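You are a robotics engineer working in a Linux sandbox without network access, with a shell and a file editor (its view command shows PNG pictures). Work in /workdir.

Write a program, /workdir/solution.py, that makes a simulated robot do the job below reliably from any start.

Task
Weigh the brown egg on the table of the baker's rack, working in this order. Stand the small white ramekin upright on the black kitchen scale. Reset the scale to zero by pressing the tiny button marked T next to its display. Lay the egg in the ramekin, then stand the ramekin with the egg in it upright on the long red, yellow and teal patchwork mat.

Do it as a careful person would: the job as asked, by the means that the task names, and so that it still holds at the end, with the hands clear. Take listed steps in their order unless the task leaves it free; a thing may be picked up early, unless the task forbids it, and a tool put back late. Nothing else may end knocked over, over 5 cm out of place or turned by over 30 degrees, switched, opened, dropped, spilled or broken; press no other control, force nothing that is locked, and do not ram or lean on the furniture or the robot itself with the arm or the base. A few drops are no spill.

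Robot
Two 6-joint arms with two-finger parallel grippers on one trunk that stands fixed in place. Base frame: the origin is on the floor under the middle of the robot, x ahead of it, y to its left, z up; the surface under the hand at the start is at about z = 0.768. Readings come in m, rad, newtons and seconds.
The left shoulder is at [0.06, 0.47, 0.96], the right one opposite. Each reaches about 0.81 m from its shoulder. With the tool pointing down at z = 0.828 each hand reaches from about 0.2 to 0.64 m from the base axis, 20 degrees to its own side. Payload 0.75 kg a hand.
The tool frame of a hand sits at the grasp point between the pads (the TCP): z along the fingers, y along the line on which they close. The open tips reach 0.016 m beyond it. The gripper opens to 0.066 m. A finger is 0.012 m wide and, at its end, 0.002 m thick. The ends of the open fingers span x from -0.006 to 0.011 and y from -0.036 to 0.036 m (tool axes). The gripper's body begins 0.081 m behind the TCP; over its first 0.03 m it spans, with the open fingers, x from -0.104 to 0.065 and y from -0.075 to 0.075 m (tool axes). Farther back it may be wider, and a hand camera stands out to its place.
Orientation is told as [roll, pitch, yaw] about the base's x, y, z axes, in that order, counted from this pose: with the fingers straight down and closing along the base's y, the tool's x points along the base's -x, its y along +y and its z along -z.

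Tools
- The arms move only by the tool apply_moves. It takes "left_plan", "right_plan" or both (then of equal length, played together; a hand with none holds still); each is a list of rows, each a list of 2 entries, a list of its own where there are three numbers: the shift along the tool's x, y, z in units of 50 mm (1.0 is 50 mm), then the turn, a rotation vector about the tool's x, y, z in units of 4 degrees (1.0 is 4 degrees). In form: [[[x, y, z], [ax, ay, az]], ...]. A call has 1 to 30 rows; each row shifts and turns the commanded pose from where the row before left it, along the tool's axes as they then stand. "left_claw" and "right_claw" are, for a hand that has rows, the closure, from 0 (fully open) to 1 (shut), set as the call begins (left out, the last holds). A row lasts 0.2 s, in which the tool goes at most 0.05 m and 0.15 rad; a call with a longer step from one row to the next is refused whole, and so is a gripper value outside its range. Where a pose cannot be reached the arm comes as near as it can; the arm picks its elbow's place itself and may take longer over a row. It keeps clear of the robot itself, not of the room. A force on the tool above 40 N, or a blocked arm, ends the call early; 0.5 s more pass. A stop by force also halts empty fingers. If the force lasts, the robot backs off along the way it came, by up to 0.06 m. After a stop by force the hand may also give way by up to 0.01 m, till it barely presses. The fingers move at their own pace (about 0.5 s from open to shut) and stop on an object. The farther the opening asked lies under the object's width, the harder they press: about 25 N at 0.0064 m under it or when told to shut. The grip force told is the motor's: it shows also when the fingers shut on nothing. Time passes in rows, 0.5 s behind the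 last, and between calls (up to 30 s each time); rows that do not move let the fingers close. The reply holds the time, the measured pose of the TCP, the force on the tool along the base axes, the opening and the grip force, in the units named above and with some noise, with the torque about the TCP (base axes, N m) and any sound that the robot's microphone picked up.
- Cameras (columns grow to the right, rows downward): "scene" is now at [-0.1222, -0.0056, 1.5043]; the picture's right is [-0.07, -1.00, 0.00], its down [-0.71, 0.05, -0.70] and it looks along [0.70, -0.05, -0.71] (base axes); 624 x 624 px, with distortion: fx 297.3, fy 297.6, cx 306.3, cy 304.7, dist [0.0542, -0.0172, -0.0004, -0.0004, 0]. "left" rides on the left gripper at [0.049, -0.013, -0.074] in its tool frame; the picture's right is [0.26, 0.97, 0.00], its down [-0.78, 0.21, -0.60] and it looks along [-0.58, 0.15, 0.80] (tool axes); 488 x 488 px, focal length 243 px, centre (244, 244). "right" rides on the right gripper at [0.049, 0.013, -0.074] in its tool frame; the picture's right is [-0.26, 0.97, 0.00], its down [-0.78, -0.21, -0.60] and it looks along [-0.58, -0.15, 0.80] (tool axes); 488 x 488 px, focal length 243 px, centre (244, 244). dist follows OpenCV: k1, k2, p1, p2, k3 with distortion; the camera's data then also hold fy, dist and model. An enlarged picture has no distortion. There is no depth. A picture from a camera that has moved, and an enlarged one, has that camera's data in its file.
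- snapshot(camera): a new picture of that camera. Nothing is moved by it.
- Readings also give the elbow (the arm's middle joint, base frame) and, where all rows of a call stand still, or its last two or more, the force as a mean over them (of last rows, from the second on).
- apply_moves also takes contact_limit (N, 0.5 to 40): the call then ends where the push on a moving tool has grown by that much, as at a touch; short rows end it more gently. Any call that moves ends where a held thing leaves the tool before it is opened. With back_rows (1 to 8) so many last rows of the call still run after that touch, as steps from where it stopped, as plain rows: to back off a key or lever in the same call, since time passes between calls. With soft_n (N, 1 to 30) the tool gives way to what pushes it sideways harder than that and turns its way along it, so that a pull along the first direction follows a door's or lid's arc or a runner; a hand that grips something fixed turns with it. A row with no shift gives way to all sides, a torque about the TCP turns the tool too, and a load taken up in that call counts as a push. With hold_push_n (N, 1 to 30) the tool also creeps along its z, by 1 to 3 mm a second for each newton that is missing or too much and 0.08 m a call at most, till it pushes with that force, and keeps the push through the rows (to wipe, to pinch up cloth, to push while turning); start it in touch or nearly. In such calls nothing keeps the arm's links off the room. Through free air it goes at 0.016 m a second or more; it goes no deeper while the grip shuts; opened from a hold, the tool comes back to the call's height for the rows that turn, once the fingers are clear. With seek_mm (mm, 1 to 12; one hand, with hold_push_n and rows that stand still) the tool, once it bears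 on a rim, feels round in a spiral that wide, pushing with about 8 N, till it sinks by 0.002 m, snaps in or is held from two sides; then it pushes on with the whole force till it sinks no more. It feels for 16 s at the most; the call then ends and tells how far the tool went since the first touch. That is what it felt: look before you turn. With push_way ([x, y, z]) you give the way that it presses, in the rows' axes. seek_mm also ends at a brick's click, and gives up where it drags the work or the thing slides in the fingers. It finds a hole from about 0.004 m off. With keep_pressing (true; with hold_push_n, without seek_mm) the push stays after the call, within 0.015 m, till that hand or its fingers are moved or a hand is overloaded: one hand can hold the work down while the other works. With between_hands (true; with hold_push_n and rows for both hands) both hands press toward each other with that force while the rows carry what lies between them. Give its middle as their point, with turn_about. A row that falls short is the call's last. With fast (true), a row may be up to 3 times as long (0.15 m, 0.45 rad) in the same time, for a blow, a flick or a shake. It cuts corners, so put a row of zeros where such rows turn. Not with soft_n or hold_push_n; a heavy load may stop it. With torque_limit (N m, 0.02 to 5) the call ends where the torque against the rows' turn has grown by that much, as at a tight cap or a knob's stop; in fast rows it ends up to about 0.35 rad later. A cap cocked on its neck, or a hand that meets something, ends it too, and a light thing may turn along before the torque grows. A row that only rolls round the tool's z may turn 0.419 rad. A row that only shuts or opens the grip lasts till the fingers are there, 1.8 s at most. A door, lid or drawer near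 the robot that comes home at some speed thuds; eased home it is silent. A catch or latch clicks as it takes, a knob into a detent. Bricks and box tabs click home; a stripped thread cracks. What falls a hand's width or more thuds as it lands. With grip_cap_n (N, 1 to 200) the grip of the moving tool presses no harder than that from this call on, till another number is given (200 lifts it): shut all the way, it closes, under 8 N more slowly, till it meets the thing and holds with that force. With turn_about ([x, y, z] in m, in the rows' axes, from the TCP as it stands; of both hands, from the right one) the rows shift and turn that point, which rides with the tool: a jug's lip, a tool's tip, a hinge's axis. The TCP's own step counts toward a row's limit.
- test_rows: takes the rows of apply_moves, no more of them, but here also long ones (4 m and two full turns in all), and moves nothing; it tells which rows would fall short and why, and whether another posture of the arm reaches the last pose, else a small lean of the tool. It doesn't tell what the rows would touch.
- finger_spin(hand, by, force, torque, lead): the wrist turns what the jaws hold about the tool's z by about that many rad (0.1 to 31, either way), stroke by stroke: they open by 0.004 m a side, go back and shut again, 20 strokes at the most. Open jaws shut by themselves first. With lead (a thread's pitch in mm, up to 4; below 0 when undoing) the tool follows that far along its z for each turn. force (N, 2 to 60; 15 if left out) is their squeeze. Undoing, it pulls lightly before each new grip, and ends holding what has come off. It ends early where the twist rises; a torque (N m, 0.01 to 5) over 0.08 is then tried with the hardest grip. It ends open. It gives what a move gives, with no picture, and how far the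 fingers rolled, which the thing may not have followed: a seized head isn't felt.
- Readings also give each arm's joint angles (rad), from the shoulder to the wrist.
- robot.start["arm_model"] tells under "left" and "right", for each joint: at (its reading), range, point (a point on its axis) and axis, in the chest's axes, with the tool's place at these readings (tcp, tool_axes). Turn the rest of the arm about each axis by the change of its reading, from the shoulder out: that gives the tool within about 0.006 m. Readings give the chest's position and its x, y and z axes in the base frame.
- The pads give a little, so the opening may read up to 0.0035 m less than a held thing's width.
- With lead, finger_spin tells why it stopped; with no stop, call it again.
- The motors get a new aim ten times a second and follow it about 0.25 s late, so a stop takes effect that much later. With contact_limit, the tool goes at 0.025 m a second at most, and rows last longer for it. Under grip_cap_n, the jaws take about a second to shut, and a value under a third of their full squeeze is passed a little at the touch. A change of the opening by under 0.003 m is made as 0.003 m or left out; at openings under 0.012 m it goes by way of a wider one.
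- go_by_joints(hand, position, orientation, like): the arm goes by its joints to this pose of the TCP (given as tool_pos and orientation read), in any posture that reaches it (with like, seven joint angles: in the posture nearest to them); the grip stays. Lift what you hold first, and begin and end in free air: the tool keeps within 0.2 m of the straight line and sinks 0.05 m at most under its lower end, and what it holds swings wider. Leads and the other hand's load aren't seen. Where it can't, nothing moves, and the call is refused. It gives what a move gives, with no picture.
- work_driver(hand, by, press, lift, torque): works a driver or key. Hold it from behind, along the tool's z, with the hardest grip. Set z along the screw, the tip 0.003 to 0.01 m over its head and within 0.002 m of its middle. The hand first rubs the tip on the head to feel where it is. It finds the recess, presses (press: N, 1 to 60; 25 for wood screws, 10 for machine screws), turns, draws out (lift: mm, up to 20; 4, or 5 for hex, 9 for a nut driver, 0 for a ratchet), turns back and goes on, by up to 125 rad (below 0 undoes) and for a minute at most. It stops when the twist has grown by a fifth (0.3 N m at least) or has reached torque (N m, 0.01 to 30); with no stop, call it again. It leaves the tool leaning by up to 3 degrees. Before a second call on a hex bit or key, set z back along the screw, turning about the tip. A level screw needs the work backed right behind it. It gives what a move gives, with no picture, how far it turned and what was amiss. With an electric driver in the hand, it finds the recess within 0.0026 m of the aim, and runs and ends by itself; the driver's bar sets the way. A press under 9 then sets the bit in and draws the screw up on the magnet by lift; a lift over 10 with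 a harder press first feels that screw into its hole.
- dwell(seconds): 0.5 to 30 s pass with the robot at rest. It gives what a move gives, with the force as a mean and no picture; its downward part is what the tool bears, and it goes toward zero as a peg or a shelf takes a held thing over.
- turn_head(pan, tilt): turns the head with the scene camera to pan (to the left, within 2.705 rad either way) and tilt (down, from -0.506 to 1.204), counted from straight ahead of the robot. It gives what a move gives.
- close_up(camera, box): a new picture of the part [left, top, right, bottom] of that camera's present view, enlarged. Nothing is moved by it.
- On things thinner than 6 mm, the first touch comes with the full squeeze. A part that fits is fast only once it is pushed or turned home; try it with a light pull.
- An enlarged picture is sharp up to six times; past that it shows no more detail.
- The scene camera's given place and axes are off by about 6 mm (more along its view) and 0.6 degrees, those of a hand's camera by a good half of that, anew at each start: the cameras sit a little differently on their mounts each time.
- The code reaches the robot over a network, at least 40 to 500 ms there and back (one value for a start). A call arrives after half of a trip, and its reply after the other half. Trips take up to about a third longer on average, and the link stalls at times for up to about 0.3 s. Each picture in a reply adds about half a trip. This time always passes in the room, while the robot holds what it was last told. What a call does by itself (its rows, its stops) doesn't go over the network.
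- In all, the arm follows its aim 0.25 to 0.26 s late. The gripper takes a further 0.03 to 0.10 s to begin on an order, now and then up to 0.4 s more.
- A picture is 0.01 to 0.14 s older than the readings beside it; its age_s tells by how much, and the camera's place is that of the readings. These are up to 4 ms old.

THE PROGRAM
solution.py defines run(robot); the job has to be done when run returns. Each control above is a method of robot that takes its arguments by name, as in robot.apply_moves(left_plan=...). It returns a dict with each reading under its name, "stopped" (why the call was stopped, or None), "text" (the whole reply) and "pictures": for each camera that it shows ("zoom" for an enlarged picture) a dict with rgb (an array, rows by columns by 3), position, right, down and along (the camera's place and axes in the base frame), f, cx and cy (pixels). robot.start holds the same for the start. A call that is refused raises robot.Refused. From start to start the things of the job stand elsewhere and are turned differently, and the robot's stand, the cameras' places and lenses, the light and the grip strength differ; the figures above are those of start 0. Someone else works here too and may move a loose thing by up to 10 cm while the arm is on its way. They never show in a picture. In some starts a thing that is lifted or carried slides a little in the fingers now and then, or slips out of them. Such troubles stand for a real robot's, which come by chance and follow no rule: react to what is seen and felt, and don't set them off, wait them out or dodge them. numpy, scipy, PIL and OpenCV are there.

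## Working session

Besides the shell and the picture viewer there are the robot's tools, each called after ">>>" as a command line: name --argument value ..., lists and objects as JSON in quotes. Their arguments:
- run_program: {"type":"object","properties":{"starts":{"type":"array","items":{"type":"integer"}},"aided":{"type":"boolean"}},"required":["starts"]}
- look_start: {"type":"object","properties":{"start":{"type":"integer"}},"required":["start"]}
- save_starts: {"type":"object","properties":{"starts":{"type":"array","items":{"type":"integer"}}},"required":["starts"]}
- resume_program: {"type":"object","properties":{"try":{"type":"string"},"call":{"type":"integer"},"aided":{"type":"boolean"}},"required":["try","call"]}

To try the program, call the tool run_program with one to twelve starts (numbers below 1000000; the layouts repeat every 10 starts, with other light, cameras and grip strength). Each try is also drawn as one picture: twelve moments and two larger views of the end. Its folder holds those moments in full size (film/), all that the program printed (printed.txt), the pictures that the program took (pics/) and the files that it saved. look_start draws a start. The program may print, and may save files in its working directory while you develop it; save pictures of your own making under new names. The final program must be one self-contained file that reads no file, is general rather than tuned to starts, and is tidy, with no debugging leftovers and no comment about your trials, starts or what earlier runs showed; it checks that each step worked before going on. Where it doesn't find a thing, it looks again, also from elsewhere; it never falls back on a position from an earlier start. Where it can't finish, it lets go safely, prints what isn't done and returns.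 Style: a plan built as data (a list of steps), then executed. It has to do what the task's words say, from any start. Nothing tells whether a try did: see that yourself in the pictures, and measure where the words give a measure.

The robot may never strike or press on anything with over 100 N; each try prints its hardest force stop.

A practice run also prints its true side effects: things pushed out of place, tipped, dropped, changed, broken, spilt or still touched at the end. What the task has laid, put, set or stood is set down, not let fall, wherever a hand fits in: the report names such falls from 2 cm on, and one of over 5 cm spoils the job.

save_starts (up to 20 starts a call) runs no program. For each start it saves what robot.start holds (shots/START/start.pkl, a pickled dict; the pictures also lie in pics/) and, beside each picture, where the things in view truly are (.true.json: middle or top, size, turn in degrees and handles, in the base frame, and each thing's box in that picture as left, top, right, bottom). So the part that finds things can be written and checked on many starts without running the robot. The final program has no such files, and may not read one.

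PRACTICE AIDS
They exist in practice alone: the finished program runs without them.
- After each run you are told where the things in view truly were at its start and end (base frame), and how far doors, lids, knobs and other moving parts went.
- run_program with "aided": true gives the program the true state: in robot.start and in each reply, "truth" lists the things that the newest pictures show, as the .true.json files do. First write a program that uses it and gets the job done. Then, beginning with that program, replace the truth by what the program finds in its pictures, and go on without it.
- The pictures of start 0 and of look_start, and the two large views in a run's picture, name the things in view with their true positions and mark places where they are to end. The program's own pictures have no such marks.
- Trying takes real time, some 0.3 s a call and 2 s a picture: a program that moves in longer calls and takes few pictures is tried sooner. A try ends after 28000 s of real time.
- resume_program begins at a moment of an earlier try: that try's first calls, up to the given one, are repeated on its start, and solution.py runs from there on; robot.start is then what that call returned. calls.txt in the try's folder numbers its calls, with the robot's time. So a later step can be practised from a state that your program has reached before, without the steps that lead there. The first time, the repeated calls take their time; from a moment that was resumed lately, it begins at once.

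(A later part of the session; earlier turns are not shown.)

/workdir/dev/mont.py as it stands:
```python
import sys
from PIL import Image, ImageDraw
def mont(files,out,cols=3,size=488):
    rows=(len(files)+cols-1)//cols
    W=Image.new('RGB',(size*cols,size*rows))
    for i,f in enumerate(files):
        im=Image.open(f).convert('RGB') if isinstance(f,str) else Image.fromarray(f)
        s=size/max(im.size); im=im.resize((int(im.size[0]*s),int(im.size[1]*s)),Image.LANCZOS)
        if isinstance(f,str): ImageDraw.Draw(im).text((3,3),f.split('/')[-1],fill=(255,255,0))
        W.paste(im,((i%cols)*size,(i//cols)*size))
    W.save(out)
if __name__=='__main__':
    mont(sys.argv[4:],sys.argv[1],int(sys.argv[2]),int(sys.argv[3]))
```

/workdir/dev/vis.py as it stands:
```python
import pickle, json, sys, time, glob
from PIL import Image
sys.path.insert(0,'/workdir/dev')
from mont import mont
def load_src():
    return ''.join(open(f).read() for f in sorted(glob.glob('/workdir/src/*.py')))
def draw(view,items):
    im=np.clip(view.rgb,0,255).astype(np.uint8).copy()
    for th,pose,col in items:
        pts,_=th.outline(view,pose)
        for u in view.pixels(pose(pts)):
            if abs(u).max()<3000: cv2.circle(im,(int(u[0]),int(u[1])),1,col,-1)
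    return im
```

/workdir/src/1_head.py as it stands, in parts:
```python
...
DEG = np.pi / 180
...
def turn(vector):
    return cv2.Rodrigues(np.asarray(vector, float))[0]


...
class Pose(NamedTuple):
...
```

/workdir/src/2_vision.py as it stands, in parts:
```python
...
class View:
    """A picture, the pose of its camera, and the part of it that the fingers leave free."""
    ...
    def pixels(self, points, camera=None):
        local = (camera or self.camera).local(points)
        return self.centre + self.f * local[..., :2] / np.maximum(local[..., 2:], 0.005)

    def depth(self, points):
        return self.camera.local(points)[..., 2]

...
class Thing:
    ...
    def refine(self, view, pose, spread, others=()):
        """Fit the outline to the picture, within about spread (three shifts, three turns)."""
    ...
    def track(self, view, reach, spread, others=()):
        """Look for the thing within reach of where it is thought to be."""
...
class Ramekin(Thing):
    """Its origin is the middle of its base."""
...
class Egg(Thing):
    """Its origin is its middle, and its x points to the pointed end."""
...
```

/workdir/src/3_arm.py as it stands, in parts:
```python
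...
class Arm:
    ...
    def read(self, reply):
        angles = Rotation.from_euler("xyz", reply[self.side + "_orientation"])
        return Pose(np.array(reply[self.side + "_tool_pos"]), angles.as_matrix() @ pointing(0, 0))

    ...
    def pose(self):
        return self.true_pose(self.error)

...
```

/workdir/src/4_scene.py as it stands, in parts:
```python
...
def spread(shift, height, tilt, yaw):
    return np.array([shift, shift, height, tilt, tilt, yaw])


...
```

>>> run_program --starts '[0]' --aided true

```text
start 0: the program ran to its end; ended at 161 s after 89 calls; force stops 0; side effects: hen egg is still touched; picture: runs/009_start0/film.png
truly, at the start (base frame, m): ramekin middle [0.506, 0.101, 0.787], turned -1.0 degrees; kitchen scale pan top [0.538, 0.26, 0.788], turned -90.0 degrees; kitchen scale tare button middle [0.434, 0.205, 0.789], slid to -0.0 (shut 0.0, open 0.002); hen egg middle [0.595, 0.117, 0.791], turned -16.0 degrees; quilted table mat middle [0.481, -0.183, 0.773], its own corners [[0.552, -0.424, 0.773], [0.551, 0.052, 0.773], [0.413, 0.058, 0.773], [0.414, -0.419, 0.773]], 100% lying open; bread box door middle [0.614, -0.165, 0.882], turned to -0.0 degrees (shut 0.0, open 92.0); kitchen scale middle [0.52, 0.26, 0.779], turned -90.0 degrees; blue canning jar middle [0.665, -0.2, 1.181], turned 90.0 degrees
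truly, at the end (base frame, m): ramekin middle [0.55, 0.239, 0.805], turned 30.0 degrees; kitchen scale pan top [0.538, 0.26, 0.788], turned -90.0 degrees; kitchen scale tare button middle [0.434, 0.205, 0.789], slid to -0.0 (shut 0.0, open 0.002); hen egg middle [0.551, 0.238, 0.82], turned -17.0 degrees; quilted table mat middle [0.481, -0.183, 0.773], its own corners [[0.552, -0.424, 0.773], [0.551, 0.052, 0.773], [0.413, 0.058, 0.773], [0.414, -0.419, 0.773]], 100% lying open; kitchen scale middle [0.52, 0.26, 0.779], turned -90.0 degrees; bread box door middle [0.614, -0.165, 0.882], turned to -0.0 degrees (shut 0.0, open 92.0); mug middle [0.802, 0.285, 1.172], turned -165.0 degrees; mug middle [0.801, 0.12, 1.172], turned 180.0 degrees
truly, parts that move: kitchen scale tare button slides from 0 (shut) to 2 (open) mm: -0 at the start, -0 to 2 on the way, -0 at the end; bread box door turns from 0 (shut) to 92 (open) degrees: -0 at the start, -0 to -0 on the way, -0 at the end; microwave start button slides from 0 (shut) to 2 (open) mm: -0 at the start, -0 to -0 on the way, -0 at the end; microwave stop button slides from 0 (shut) to 2 (open) mm: -0 at the start, -0 to -0 on the way, -0 at the end
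TROUBLE the ramekin isn't where it was
```

```bash
cd /workdir && R=$(ls -d runs/* | tail -1); cut -c1-170 $R/trace.txt | grep -v route; python3 dev/mont.py m0.png 6 330 $(ls $R/pics/*.png | tail -n 18)
```

```text
1 r move 11 [ 250. -420. 1020.] miss [ 2.  -0.6  1.3] q [-22.   6.  -8.  17.   2. -24.] F [-1.9, -1.3, 3.2] w 0.066 t 3.2
2 l move 5 [225. 100. 990.] miss [ 0.4 -0.8 -0.6] q [-3.  5. -7.  6.  3. -1.] F [0.0, 1.2, -0.8] w 0.066 t 5.3
3 calibrate True [0.1 2.1 1.2]
4 l move 7 [250. 330. 990.] miss [ 1.1 -2.3 -1.6] q [ 1. 10. -3. -7. -6.  1.] F [2.8, -2.8, 3.0] w 0.066 t 8.2
8 survey 2.0s ['scale [441.8 265.4 788. ] y0 t0', 'ramekin [514.9 103.7 770. ] y-9 t0', 'egg [605.4 120.1 791.2] y-14 t0', 'mat [ 491.4 -187.3  775. ] y91 t0', 'bread box
9 zero? True
  choose 0.3s az -54 tilt 15 q [-0.71, 0.99, 1.03, -0.08, 0.87, 0.27]
10 l move 21 [480.8  96.2 876.1] miss [-2.8  0.7  0.9] q [ 0. -8. 11. -8.  1.  5.] F [-2.9, 1.1, -1.5] w 0.066 t 18.2
11 look 0.1s ['ramekin [516.7 103.7 770. ] y-9 t0', 'egg [602.4 119.7 791.2] y-13 t0'] e [ 0.1  0.1  0.  -0.4  0.3 -0.2] [10.9  2.3 -0.4] []
  choose 0.3s az -54 tilt 15 q [-0.73, 0.97, 1.06, -0.07, 0.84, 0.26]
12 l move 3 [491.   84.6 833. ] miss [-0.8  0.9  2.7] q [-1. -9.  8.  3. -1. -6.] F [-2.5, 0.8, -1.4] w 0.0321 t 20.5
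13 look 0.1s ['ramekin [517.  103.8 770. ] y-9 t0', 'egg [602.1 119.5 791.2] y-17 t0'] e [ 0.1  0.1  0.1 -0.6  0.3 -0.3] [11.6  2.8 -0.1] []
14 l move 3 [491.3  84.7 826. ] miss [1.1 0.3 2.6] q [ 1. -4. -1.  4.  2. -1.] F [-0.1, 1.2, -1.5] w 0.0321 t 22.6
15 l move 1 [491.3  84.7 826. ] miss [-0.2 -1.4  3.3] q [ -1.  -1. -10.  -2.  12.   1.] F [-1.7, -0.3, -0.1] w 0.0321 t 24.0
16 l move 1 [491.3  84.7 826. ] miss [-0.5  0.2 -0.3] q [ 1. -1.  4. -5. -3.  5.] F [0.1, -1.9, -1.0] w 0.0321 t 25.3
17 l move 8 [491.3  84.7 803. ] miss [-0.7  0.1  1.6] q [-0. -3. -1. -2.  6.  1.] F [-0.5, 1.5, -1.1] w 0.0321 t 28.1
18 look 0.1s ['ramekin [517.  103.8 770. ] y-9 t0'] e [ 0.1  0.   0.  -0.5  0.5 -0.5] [12.1  2.1 -0.3] []
19 grip (0, 200) 0.0096 24.9
20 l move 3 [491.4  83.8 819.2] miss [-0.   0.5 -4.7] q [ 0.  8.  1.  0. -6. -3.] F [2.3, -2.0, -3.7] w 0.0096 t 31.4
21 l move 2 [491.4  83.8 819.2] miss [-0.2 -0.  -2.6] q [ 1.  5.  0. -4. -3.  5.] F [12.6, -12.0, -2.6] w 0.0096 t 32.9
22 look 0.0s ['ramekin [515.4 103.5 781.9] y-11 t3'] e [ 0.1  0.   0.  -0.5  0.5 -0.5] [12.1  2.1 -0.3] [('ramekin', array([ 9.5, 30.6, 32.9]))]
23 l move 11 [536.4 238.5 837.7] miss [-0.9 -2.5 -2.6] q [ -2.   8.  -5. -10.   3.   6.] F [-2.8, 1.8, -4.2] w 0.0093 t 36.5
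24 look 0.1s ['ramekin [545.2 263.3 799. ] y20 t1'] e [ 0.1  0.   0.  -0.5  0.5 -0.5] [12.1  2.1 -0.3] [('ramekin', array([ 9.5, 30.6, 32.9]))]
25 l move 1 [536.4 238.4 831.6] miss [-0.1 -1.6  0.6] q [  1.   1.  -5. -14.   5.   4.] F [5.5, -2.9, -1.4] w 0.0093 t 38.2
26 l move 5 [536.4 238.4 819.6] miss [ 0.8 -2.6  5.2] q [-3. -9. -2. -3.  0. -3.] F [-5.0, 2.3, 1.2] w 0.0096 t 40.3
27 l move 1 [537.2 235.9 824.9] miss [-1.3 -0.   0.1] q [ 0. -1.  1. -5.  5.  2.] F [-6.3, 3.2, -2.0] w 0.0297 t 41.8
28 l move 5 [537.2 235.9 854.9] miss [-0.5 -0.4 -0.2] q [ 0. -2.  5. -6. -5. -4.] F [3.4, -1.1, -0.7] w 0.0297 t 43.9
29 l move 21 [250. 330. 990.] miss [ 2.1 -0.4 -1. ] q [ 1.  6. -1.  3. -7. -7.] F [-1.3, 2.8, -2.1] w 0.0297 t 49.3
30 survey 1.8s ['scale [441.8 265.4 788. ] y0 t0', 'ramekin [546.2 267.  788. ] y-10 t0', 'egg [605.3 120.  791.2] y-16 t0', 'mat [ 491.4 -187.3  775. ] y91 t0', 'bread b
31 zero? False
  choose 0.0s az -34 tilt 0 q [-0.62, 0.76, 1.43, 0.01, 0.94, -0.01]
32 l move 15 [443.5 209.3 882. ] miss [-1.7  1.2 -0.4] q [-0. -1.  4.  1.  5. -5.] F [-3.5, 3.1, -2.4] w 0.0657 t 55.7
33 look 0.1s ['scale [444.6 263.7 788. ] y-0 t0', 'ramekin [546.2 264.7 788. ] y-10 t0', 'egg [600.4 123.  791.3] y-13 t3'] e [ 0.2  0.1  0.1 -0.5  0.9 -1.1] [13.7  1.7 -
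  choose 0.0s az -34 tilt 0 q [-0.62, 0.76, 1.42, 0.01, 0.94, -0.0]
34 l move 3 [446.1 207.6 827. ] miss [ 0.7 -0.5  1.5] q [-0. -0. -5.  0.  5.  3.] F [1.8, -1.9, 0.4] w 0.0495 t 57.8
35 look 0.1s ['scale [444.9 263.5 788. ] y-0 t0', 'egg [600.5 123.2 791.3] y-13 t5'] e [ 0.2  0.1  0.3 -0.4  0.6 -1.2] [13.2  1.4  0.4] []
36 grip (0,) 0.0 18.2
37 l move 4 [446.4 207.3 813. ] miss [ 0.7 -1.1  2. ] q [-1. -2. -5. -0.  4.  0.] F [8.2, -5.7, -1.5] w 0.0 t 61.3
38 l move 1 [446.4 207.3 813. ] miss [ 0.1  0.5 -0.4] q [ 1. -0.  2. -0. -3.  3.] F [4.9, -2.5, -2.5] w 0.0 t 62.6
39 l move 6 [446.4 207.3 796. ] miss [0.2 0.5 7. ] q [  0. -16.   1.   2.  11.   2.] F [3.6, -2.2, 8.1] w 0.0 t 64.9
40 l move 4 [446.4 207.3 832. ] miss [-1.4  0.6  0.2] q [-1. -5.  8.  1. -4.  1.] F [-5.0, 2.5, -2.9] w 0.0 t 66.8
41 l move 17 [250. 330. 990.] miss [ 1.5 -0.6 -0.7] q [ 1.  6. -3.  1. -4.  4.] F [4.3, -4.1, 5.3] w 0.0 t 71.3
42 zero? True
  choose 0.1s az -10 tilt 30 q [-0.66, 1.08, 0.94, 0.38, 0.67, -0.7]
43 l move 25 [570.7 128.5 867.7] miss [-1.7  0.2  2.7] q [  1. -11.   9.  -9.  -3.   8.] F [-6.6, 6.0, -0.3] w 0.0657 t 78.7
44 look 0.1s ['egg [600.5 123.1 791.3] y-14 t5'] e [ 0.2  0.2  0.3 -0.6  0.9 -1.3] [13.2  1.5  0.3] []
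  choose 0.1s az -18 tilt 25 q [-0.63, 1.1, 0.86, 0.2, 0.75, -0.41]
45 l move 3 [598.7 123.7 825.3] miss [-2.  -1.8  4.5] q [ -4. -10.   3.  -3.   6.  -4.] F [0.3, -1.8, -1.0] w 0.0657 t 80.8
46 l move 2 [598.7 123.7 825.3] miss [ 1.  -0.5  3.3] q [-1. -6.  2.  5. -5. -6.] F [-0.1, 0.0, -1.0] w 0.0657 t 82.3
47 l move 1 [598.7 123.7 825.3] miss [ 1.3 -0.3  2.7] q [ 1. -0. -9. -4.  7.  6.] F [-0.4, 0.2, -1.4] w 0.0657 t 83.6
48 look 0.1s ['egg [601.2 122.7 791.3] y-15 t6'] e [ 0.2  0.1  0.2 -0.6  1.1 -1.3] [12.5  2.   0.5] []
49 l move 6 [599.3 123.3 800.3] miss [-0.   0.3  4. ] q [ 1. -7. -2. -2.  9.  3.] F [-7.4, 5.3, 0.0] w 0.0657 t 86.2
50 l move 2 [599.3 123.3 800.3] miss [0.4 0.7 0.7] q [ 0. -1.  0.  5.  1. -3.] F [-8.0, 6.6, -2.0] w 0.0657 t 87.7
51 look 0.1s ['egg [601.5 122.4 791.2] y-16 t7'] e [ 0.2 -0.   0.2 -0.8  1.1 -1.3] [12.4  2.3  0.8] []
52 grip (0, 10) 0.042 8.8
53 l move 3 [600.  124.1 816.7] miss [-0.5  0.1 -3.7] q [-1.  8. -4.  0.  3. -2.] F [-8.8, 6.4, -2.8] w 0.042 t 91.8
54 look 0.1s ['egg [600.5 123.8 802.5] y-15 t3'] e [ 0.2 -0.   0.2 -0.8  1.1 -1.3] [12.4  2.3  0.8] [('egg', array([ 3.3, -0.4,  9.7]))]
  choose 0.1s az -23 tilt 15 q [-0.42, 0.75, 1.35, 0.02, 0.75, 0.01]
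55 l move 11 [547.2 264.7 873.4] miss [-1.  -1.1 -5.3] q [ -1.   8.   6.  -6. -12.   2.] F [11.8, -6.5, 0.4] w 0.042 t 95.7
56 look 0.1s ['egg [547.7 263.8 856.8] y-21 t6', 'ramekin [546.4 264.7 788.1] y-10 t0'] e [ 0.2  0.   0.2 -0.6  0.5 -1.3] [12.   2.4  0.1] [('egg', array([ 3.1, -0.3, 10.
  choose 0.0s az -23 tilt 0 q [-0.41, 0.92, 1.03, 0.01, 1.18, 0.01]
57 l move 7 [549.5 263.8 852.2] miss [-1.6  0.8 -0.2] q [ 0. -3.  6. -1.  2.  1.] F [-6.0, 3.6, -3.7] w 0.042 t 98.5
58 l move 1 [549.5 263.8 852.2] miss [-1.5  0.8  0.1] q [ 0. -1.  2.  0.  6. -1.] F [-6.3, 2.3, -2.2] w 0.042 t 99.8
59 l move 1 [549.5 263.8 852.2] miss [0.2 0.5 0.8] q [ 1. -1. -1. -0.  2.  1.] F [1.5, -0.6, -0.6] w 0.042 t 101.1
60 l move 1 [549.5 263.8 852.2] miss [-0.1  0.5  1.4] q [ 1. -1. -2.  0.  6.  1.] F [-15.1, 6.8, -3.6] w 0.042 t 102.4
61 l move 1 [549.5 263.8 852.2] miss [ 1.5 -0.   1.8] q [ 0. -4.  1.  2. -6.  1.] F [10.3, -3.4, 0.4] w 0.042 t 103.7
62 look 0.1s ['egg [547.1 265.5 844.2] y-20 t25', 'ramekin [546.6 264.7 788.1] y-10 t0'] e [ 0.2  0.1  0.2 -0.5  0.4 -1.3] [11.4  2.5 -0.1] [('egg', array([ 3.5, -0.4,  9
  choose 0.0s az -23 tilt 20 q [-0.42, 0.71, 1.44, 0.02, 0.63, 0.0]
63 l move 24 [546.9 265.  838. ] miss [ 2.3 -2.4  2. ] q [-2.  0. -5. -2. -7. -0.] F [10.0, -5.0, 1.3] w 0.042 t 110.0
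64 l move 1 [546.9 265.  838. ] miss [ 1.9 -1.9  1.8] q [-1. -1. -2. -5. -9.  6.] F [6.5, -2.9, 1.4] w 0.042 t 111.3
65 l move 1 [546.9 265.  838. ] miss [ 0.9 -1.5  1.9] q [-3. -3.  0.  5. -6. -6.] F [-1.4, 0.9, -0.1] w 0.042 t 112.6
66 l move 1 [546.9 265.  838. ] miss [ 0.8 -1.4  1.8] q [-1. -2. -1. -2. -4. -1.] F [0.2, -1.8, 1.5] w 0.042 t 113.9
67 l move 1 [546.9 265.  838. ] miss [ 0.8 -1.4  1.8] q [-2.  0. -8. -1.  7. -1.] F [4.2, -2.7, 0.4] w 0.042 t 115.2
68 l move 1 [547.7 263.5 839.8] miss [ 0.3  0.9 -0.4] q [ 0.  0.  2.  8. -3. -4.] F [-3.1, 2.0, -1.0] w 0.0498 t 116.9
69 l move 6 [547.7 263.5 869.8] miss [-1.8  0.6 -4.8] q [ 0.  7.  3. -4.  1.  3.] F [-7.0, 2.9, -3.3] w 0.0501 t 119.2
70 l move 22 [250. 330. 990.] miss [ 1.2 -0.2 -1.5] q [ -3.   8.  -1.   7.  -2. -13.] F [-2.9, 1.4, -0.5] w 0.0501 t 125.6
73 survey 4.2s ['scale [444.8 263.5 788. ] y-0 t0', 'ramekin [549.4 265.5 788. ] y-15 t0', 'egg [571.3 274.5 809.2] y148 t0', 'mat [ 491.4 -187.3  775. ] y91 t0', 'bread 
74 zero? False
  choose 1.5s az -53 tilt 25 q [-0.38, 0.71, 1.54, -0.43, 0.54, 0.9]
75 l move 17 [509.4 265.2 890.2] miss [-2.2  2.2 -5. ] q [ 3.  6.  6.  2.  3. -3.] F [-5.9, 0.6, -4.2] w 0.066 t 137.0
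76 look 0.3s ['ramekin [547.4 271.5 787.8] y-15 t0', 'egg [568.6 260.9 809.4] y-15 t3'] e [ 0.4  0.1  0.2  0.6  1.  -2.7] [13.3  4.3  1.8] []
  choose 1.0s az 38 tilt 30 q [-0.58, 0.76, 1.48, 0.68, 0.81, -1.65]
77 l move 16 [526.9 296.1 849.6] miss [ 1.7 -0.   3.2] q [ 2. -3. -8. -5.  6.  9.] F [-2.1, 1.8, -1.5] w 0.0309 t 142.8
78 l move 1 [526.9 296.1 849.6] miss [ 1.8 -0.6  2.5] q [ 2. -2. -7. -4.  2.  5.] F [2.9, -2.2, 0.6] w 0.0309 t 144.1
79 l move 1 [526.9 296.1 849.6] miss [ 1.6 -0.8  1.6] q [ 0. -0. -5.  0. -1.  2.] F [5.9, -6.1, 0.9] w 0.0306 t 145.4
80 look 0.4s ['ramekin [549.6 271.3 787.6] y-15 t0', 'egg [556.4 271.9 818.9] y-28 t1'] e [ 0.3  0.2  0.7 -1.1  1.  -2.4] [8.4 3.9 4.2] []
81 l move 2 [518.8 292.7 868.4] miss [-1.1 -0.8 -1.3] q [-2.  2.  0. -4.  1.  3.] F [4.2, -3.3, -0.6] w 0.0309 t 147.6
  choose 1.1s az -28 tilt 25 q [-0.31, 0.74, 1.49, -0.14, 0.45, 0.34]
82 l move 11 [543.2 310.8 889.8] miss [-3.2  0.5 -3.1] q [ 1. -0. 10. -9. -1.  7.] F [-2.3, -0.7, -2.0] w 0.066 t 152.0
83 look 0.2s ['ramekin [550.4 271.1 787.4] y-15 t0', 'egg [555.2 270.1 823.2] y-21 t1'] e [ 0.4  0.2  0.9 -0.5 -0.  -1. ] [7.4 5.6 3.6] []
  choose 1.0s az -21 tilt 25 q [-0.49, 0.74, 1.48, 0.12, 0.47, -0.19]
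84 l move 5 [538.3 241.5 849.7] miss [3.1 2.4 5.2] q [ 6. -9. -0.  2. -3.  4.] F [6.8, -2.0, 2.0] w 0.0318 t 155.8
85 l move 2 [538.3 241.5 849.7] miss [3.8 1.7 4.6] q [ 4. -5. -5. 13. -0. -8.] F [-1.4, 1.9, 0.7] w 0.0321 t 157.3
86 l move 2 [538.3 241.5 849.7] miss [3.8 1.4 4.1] q [ 4. -4. -3. 10. -5. -1.] F [6.8, -1.3, 2.5] w 0.0321 t 158.8
87 l move 2 [538.3 241.5 849.7] miss [ 0.9 -0.5  1.8] q [ 0. -3.  2. -0. -8.  0.] F [5.3, -0.2, 2.8] w 0.0318 t 160.2
88 look 0.2s ['egg [557.3 250.6 809.5] y-23 t1'] e [ 0.6  0.7  0.9 -1.5  0.9 -1.3] [7.5 6.4 2.3] []
89 look 1.3s ['egg [559.4 249.8 809.5] y-29 t0'] e [ 0.6  0.7  0.9 -1.4  0.9 -1.3] [7.5 6.1 2.5] []
TROUBLE the ramekin isn't where it was
```

View /workdir/m0.png

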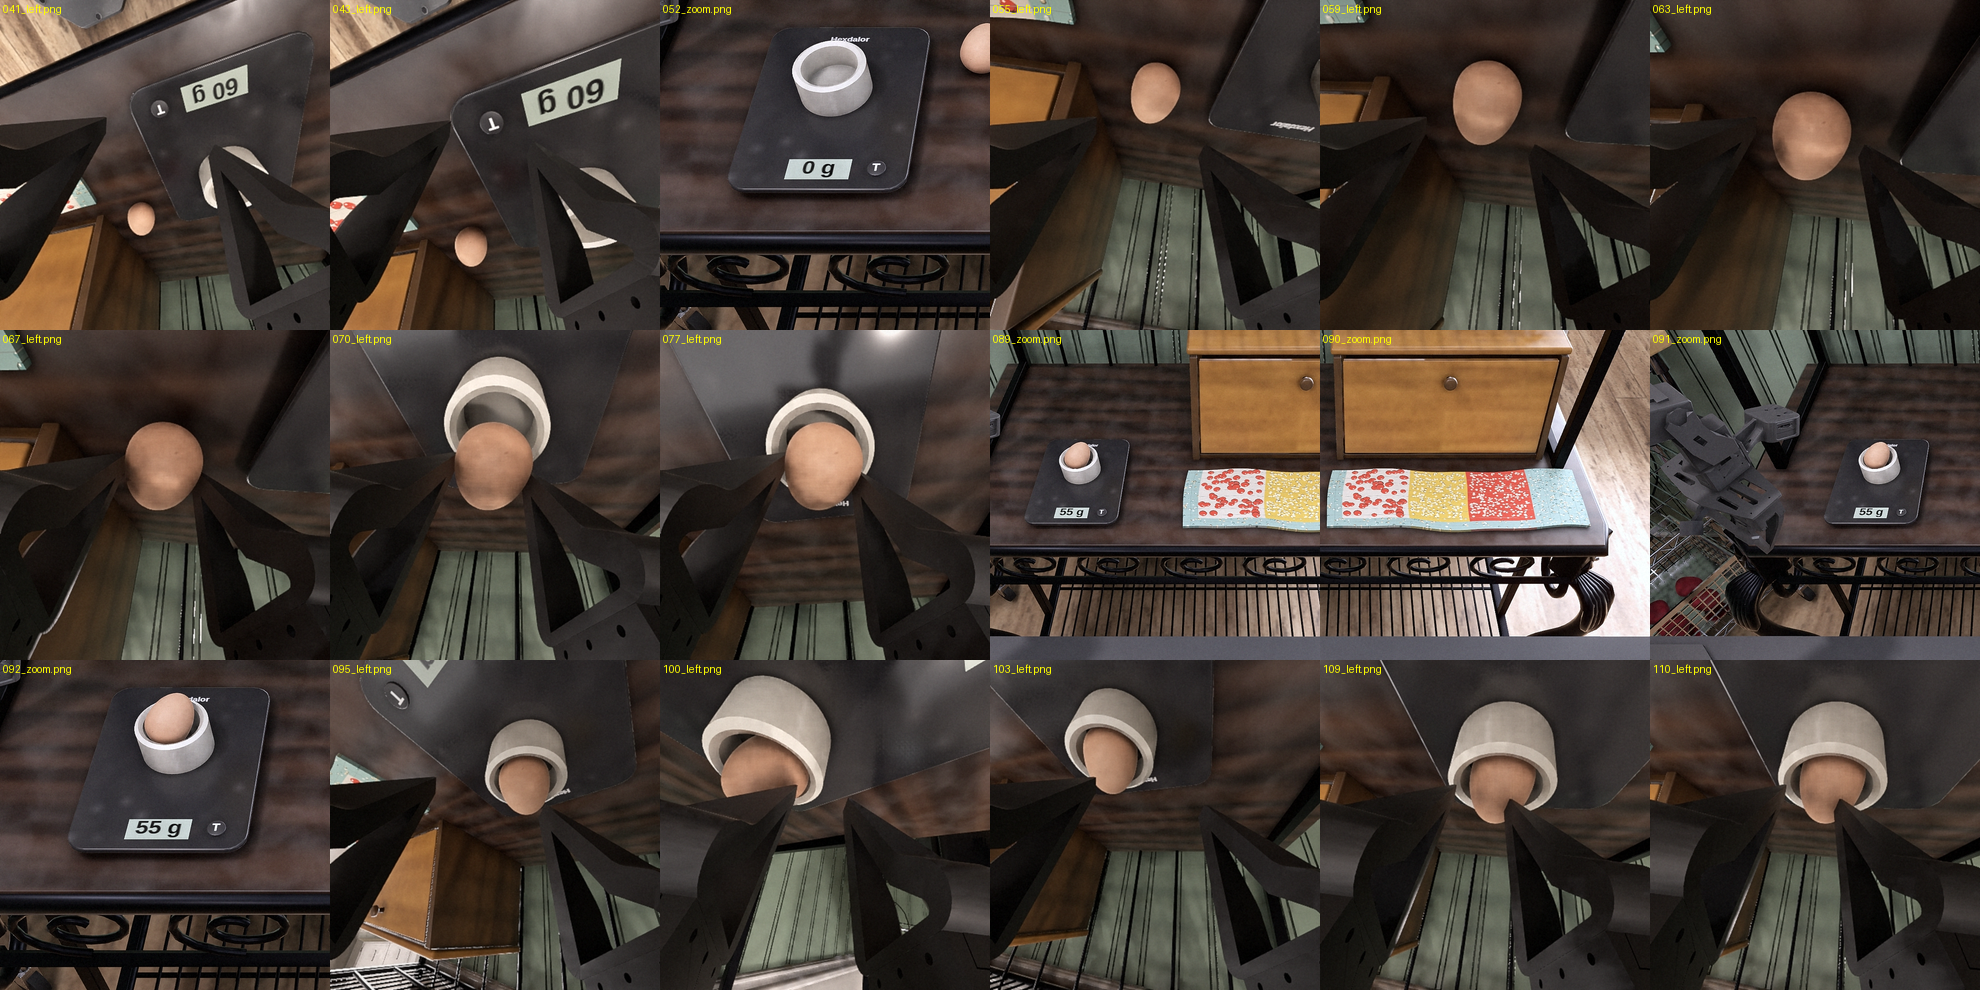

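```bash
cd /workdir && cat > t.py <<'E'
exec(open('dev/vis.py').read()); exec(load_src())
np.set_printoptions(suppress=True,linewidth=200,precision=1)
L=pickle.load(open('runs/009_start0/log.pkl','rb')); ims=[]
for i in (62,68,71,74,76,80,83,88):
    r=L[i][2]; print(i,[(t['name'],t['centre'],t['yaw'],t['tilt'],t['size'],t['foot_top_z']) for t in r.get('truth',[]) if t['name'] in('hen egg','ramekin')])
    if not r['pictures']: continue
    v=View(list(r['pictures'].values())[0]); T={t['name']:t for t in r['truth']}
    if i<71: continue
    ra=Ramekin(); ra.pose=Pose(np.array(T['ramekin']['centre'])-0.0175*Z); e=Egg(); e.pose=Pose(np.array(T['hen egg']['centre']))
    g=ra.track(v,0.03,spread(.02,.02,.03,.01),[]); 
    if not g: print('no ramekin'); continue
    ra.pose=g.pose
    best=[]
    for yaw in range(0,360,60):
        for pitch in (0,35):
            s=e.refine(v,Pose(ra.pose.p+0.031*Z,turn(yaw*DEG*Z)@turn(-pitch*DEG*Y)),spread(.005,.003,.5,.8),[ra]); best.append(s)
    best.sort(key=lambda s:-s.support)
    print('  ram',round(g.support,2),[((s.pose.p-ra.pose.p)*1000,round(s.pose.yaw/DEG),round(np.arcsin(s.pose.R[2,0])/DEG),round(s.support,2),round(s.visible,2)) for s in best[:2]])
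    im=draw(v,[(ra,ra.pose,(0,255,0)),(e,best[0].pose,(0,0,255))]); u=v.pixels(ra.pose.p+0.025*Z).astype(int); h=int(0.06*v.f/v.depth(ra.pose.p)); ims.append(im[max(u[1]-h,0):u[1]+h,max(u[0]-h,0):u[0]+h])
mont(ims,'m0.png',3,480)
E
python3 t.py | sed 's/np.float64//g; s/array//g'
```

```text
62 [('ramekin', [0.537, 0.261, 0.805], 31.0, 0, [0.072, 0.072, 0.035], [0.788, 0.823]), ('hen egg', [0.54, 0.262, 0.841], -21.0, 26, [0.056, 0.043, 0.042], [0.809, 0.872])]
68 [('ramekin', [0.54, 0.26, 0.805], 29.0, 0, [0.072, 0.072, 0.035], [0.788, 0.823]), ('hen egg', [0.542, 0.259, 0.828], -21.0, 1, [0.056, 0.043, 0.042], [0.807, 0.849])]
71 [('ramekin', [0.54, 0.26, 0.805], 30.0, 0, [0.072, 0.072, 0.035], [0.788, 0.823]), ('hen egg', [0.541, 0.26, 0.828], -21.0, 1, [0.056, 0.043, 0.042], [0.807, 0.849])]
  ram 0.77 [(([ 5.7,  1.7, 34.2]), -47, 40, (0.9), (0.86)), (([ 5.4,  1.3, 35.3]), -25, 15, (0.89), (0.97))]
74 [('ramekin', [0.54, 0.26, 0.805], 30.0, 0, [0.072, 0.072, 0.035], [0.788, 0.823]), ('hen egg', [0.541, 0.26, 0.828], -21.0, 1, [0.056, 0.043, 0.042], [0.807, 0.849])]
  ram 0.76 [(([ 4.4,  1.2, 36. ]), -30, 16, (0.78), (0.88)), (([ 5.3,  1.7, 34.2]), -36, 28, (0.76), (0.81))]
76 [('ramekin', [0.54, 0.26, 0.805], 30.0, 0, [0.072, 0.072, 0.035], [0.788, 0.823]), ('hen egg', [0.541, 0.26, 0.828], -21.0, 1, [0.056, 0.043, 0.042], [0.807, 0.849])]
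no ramekin
80 [('ramekin', [0.547, 0.261, 0.805], 29.0, 0, [0.072, 0.072, 0.035], [0.788, 0.823]), ('hen egg', [0.549, 0.261, 0.824], -20.0, 14, [0.056, 0.043, 0.042], [0.796, 0.851])]
no ramekin
83 [('ramekin', [0.547, 0.261, 0.805], 29.0, 0, [0.072, 0.072, 0.035], [0.788, 0.823]), ('hen egg', [0.549, 0.261, 0.824], -20.0, 14, [0.056, 0.043, 0.042], [0.796, 0.851])]
  ram 0.76 [(([-1.4,  1.1, 36.3]), -18, 39, (0.87), (0.72)), (([-2. ,  1.5, 36.3]), -14, 48, (0.86), (0.72))]
88 [('ramekin', [0.55, 0.239, 0.805], 30.0, 0, [0.072, 0.072, 0.035], [0.788, 0.823]), ('hen egg', [0.551, 0.238, 0.82], -17.0, 20, [0.056, 0.043, 0.042], [0.79, 0.851])]
no ramekin
```

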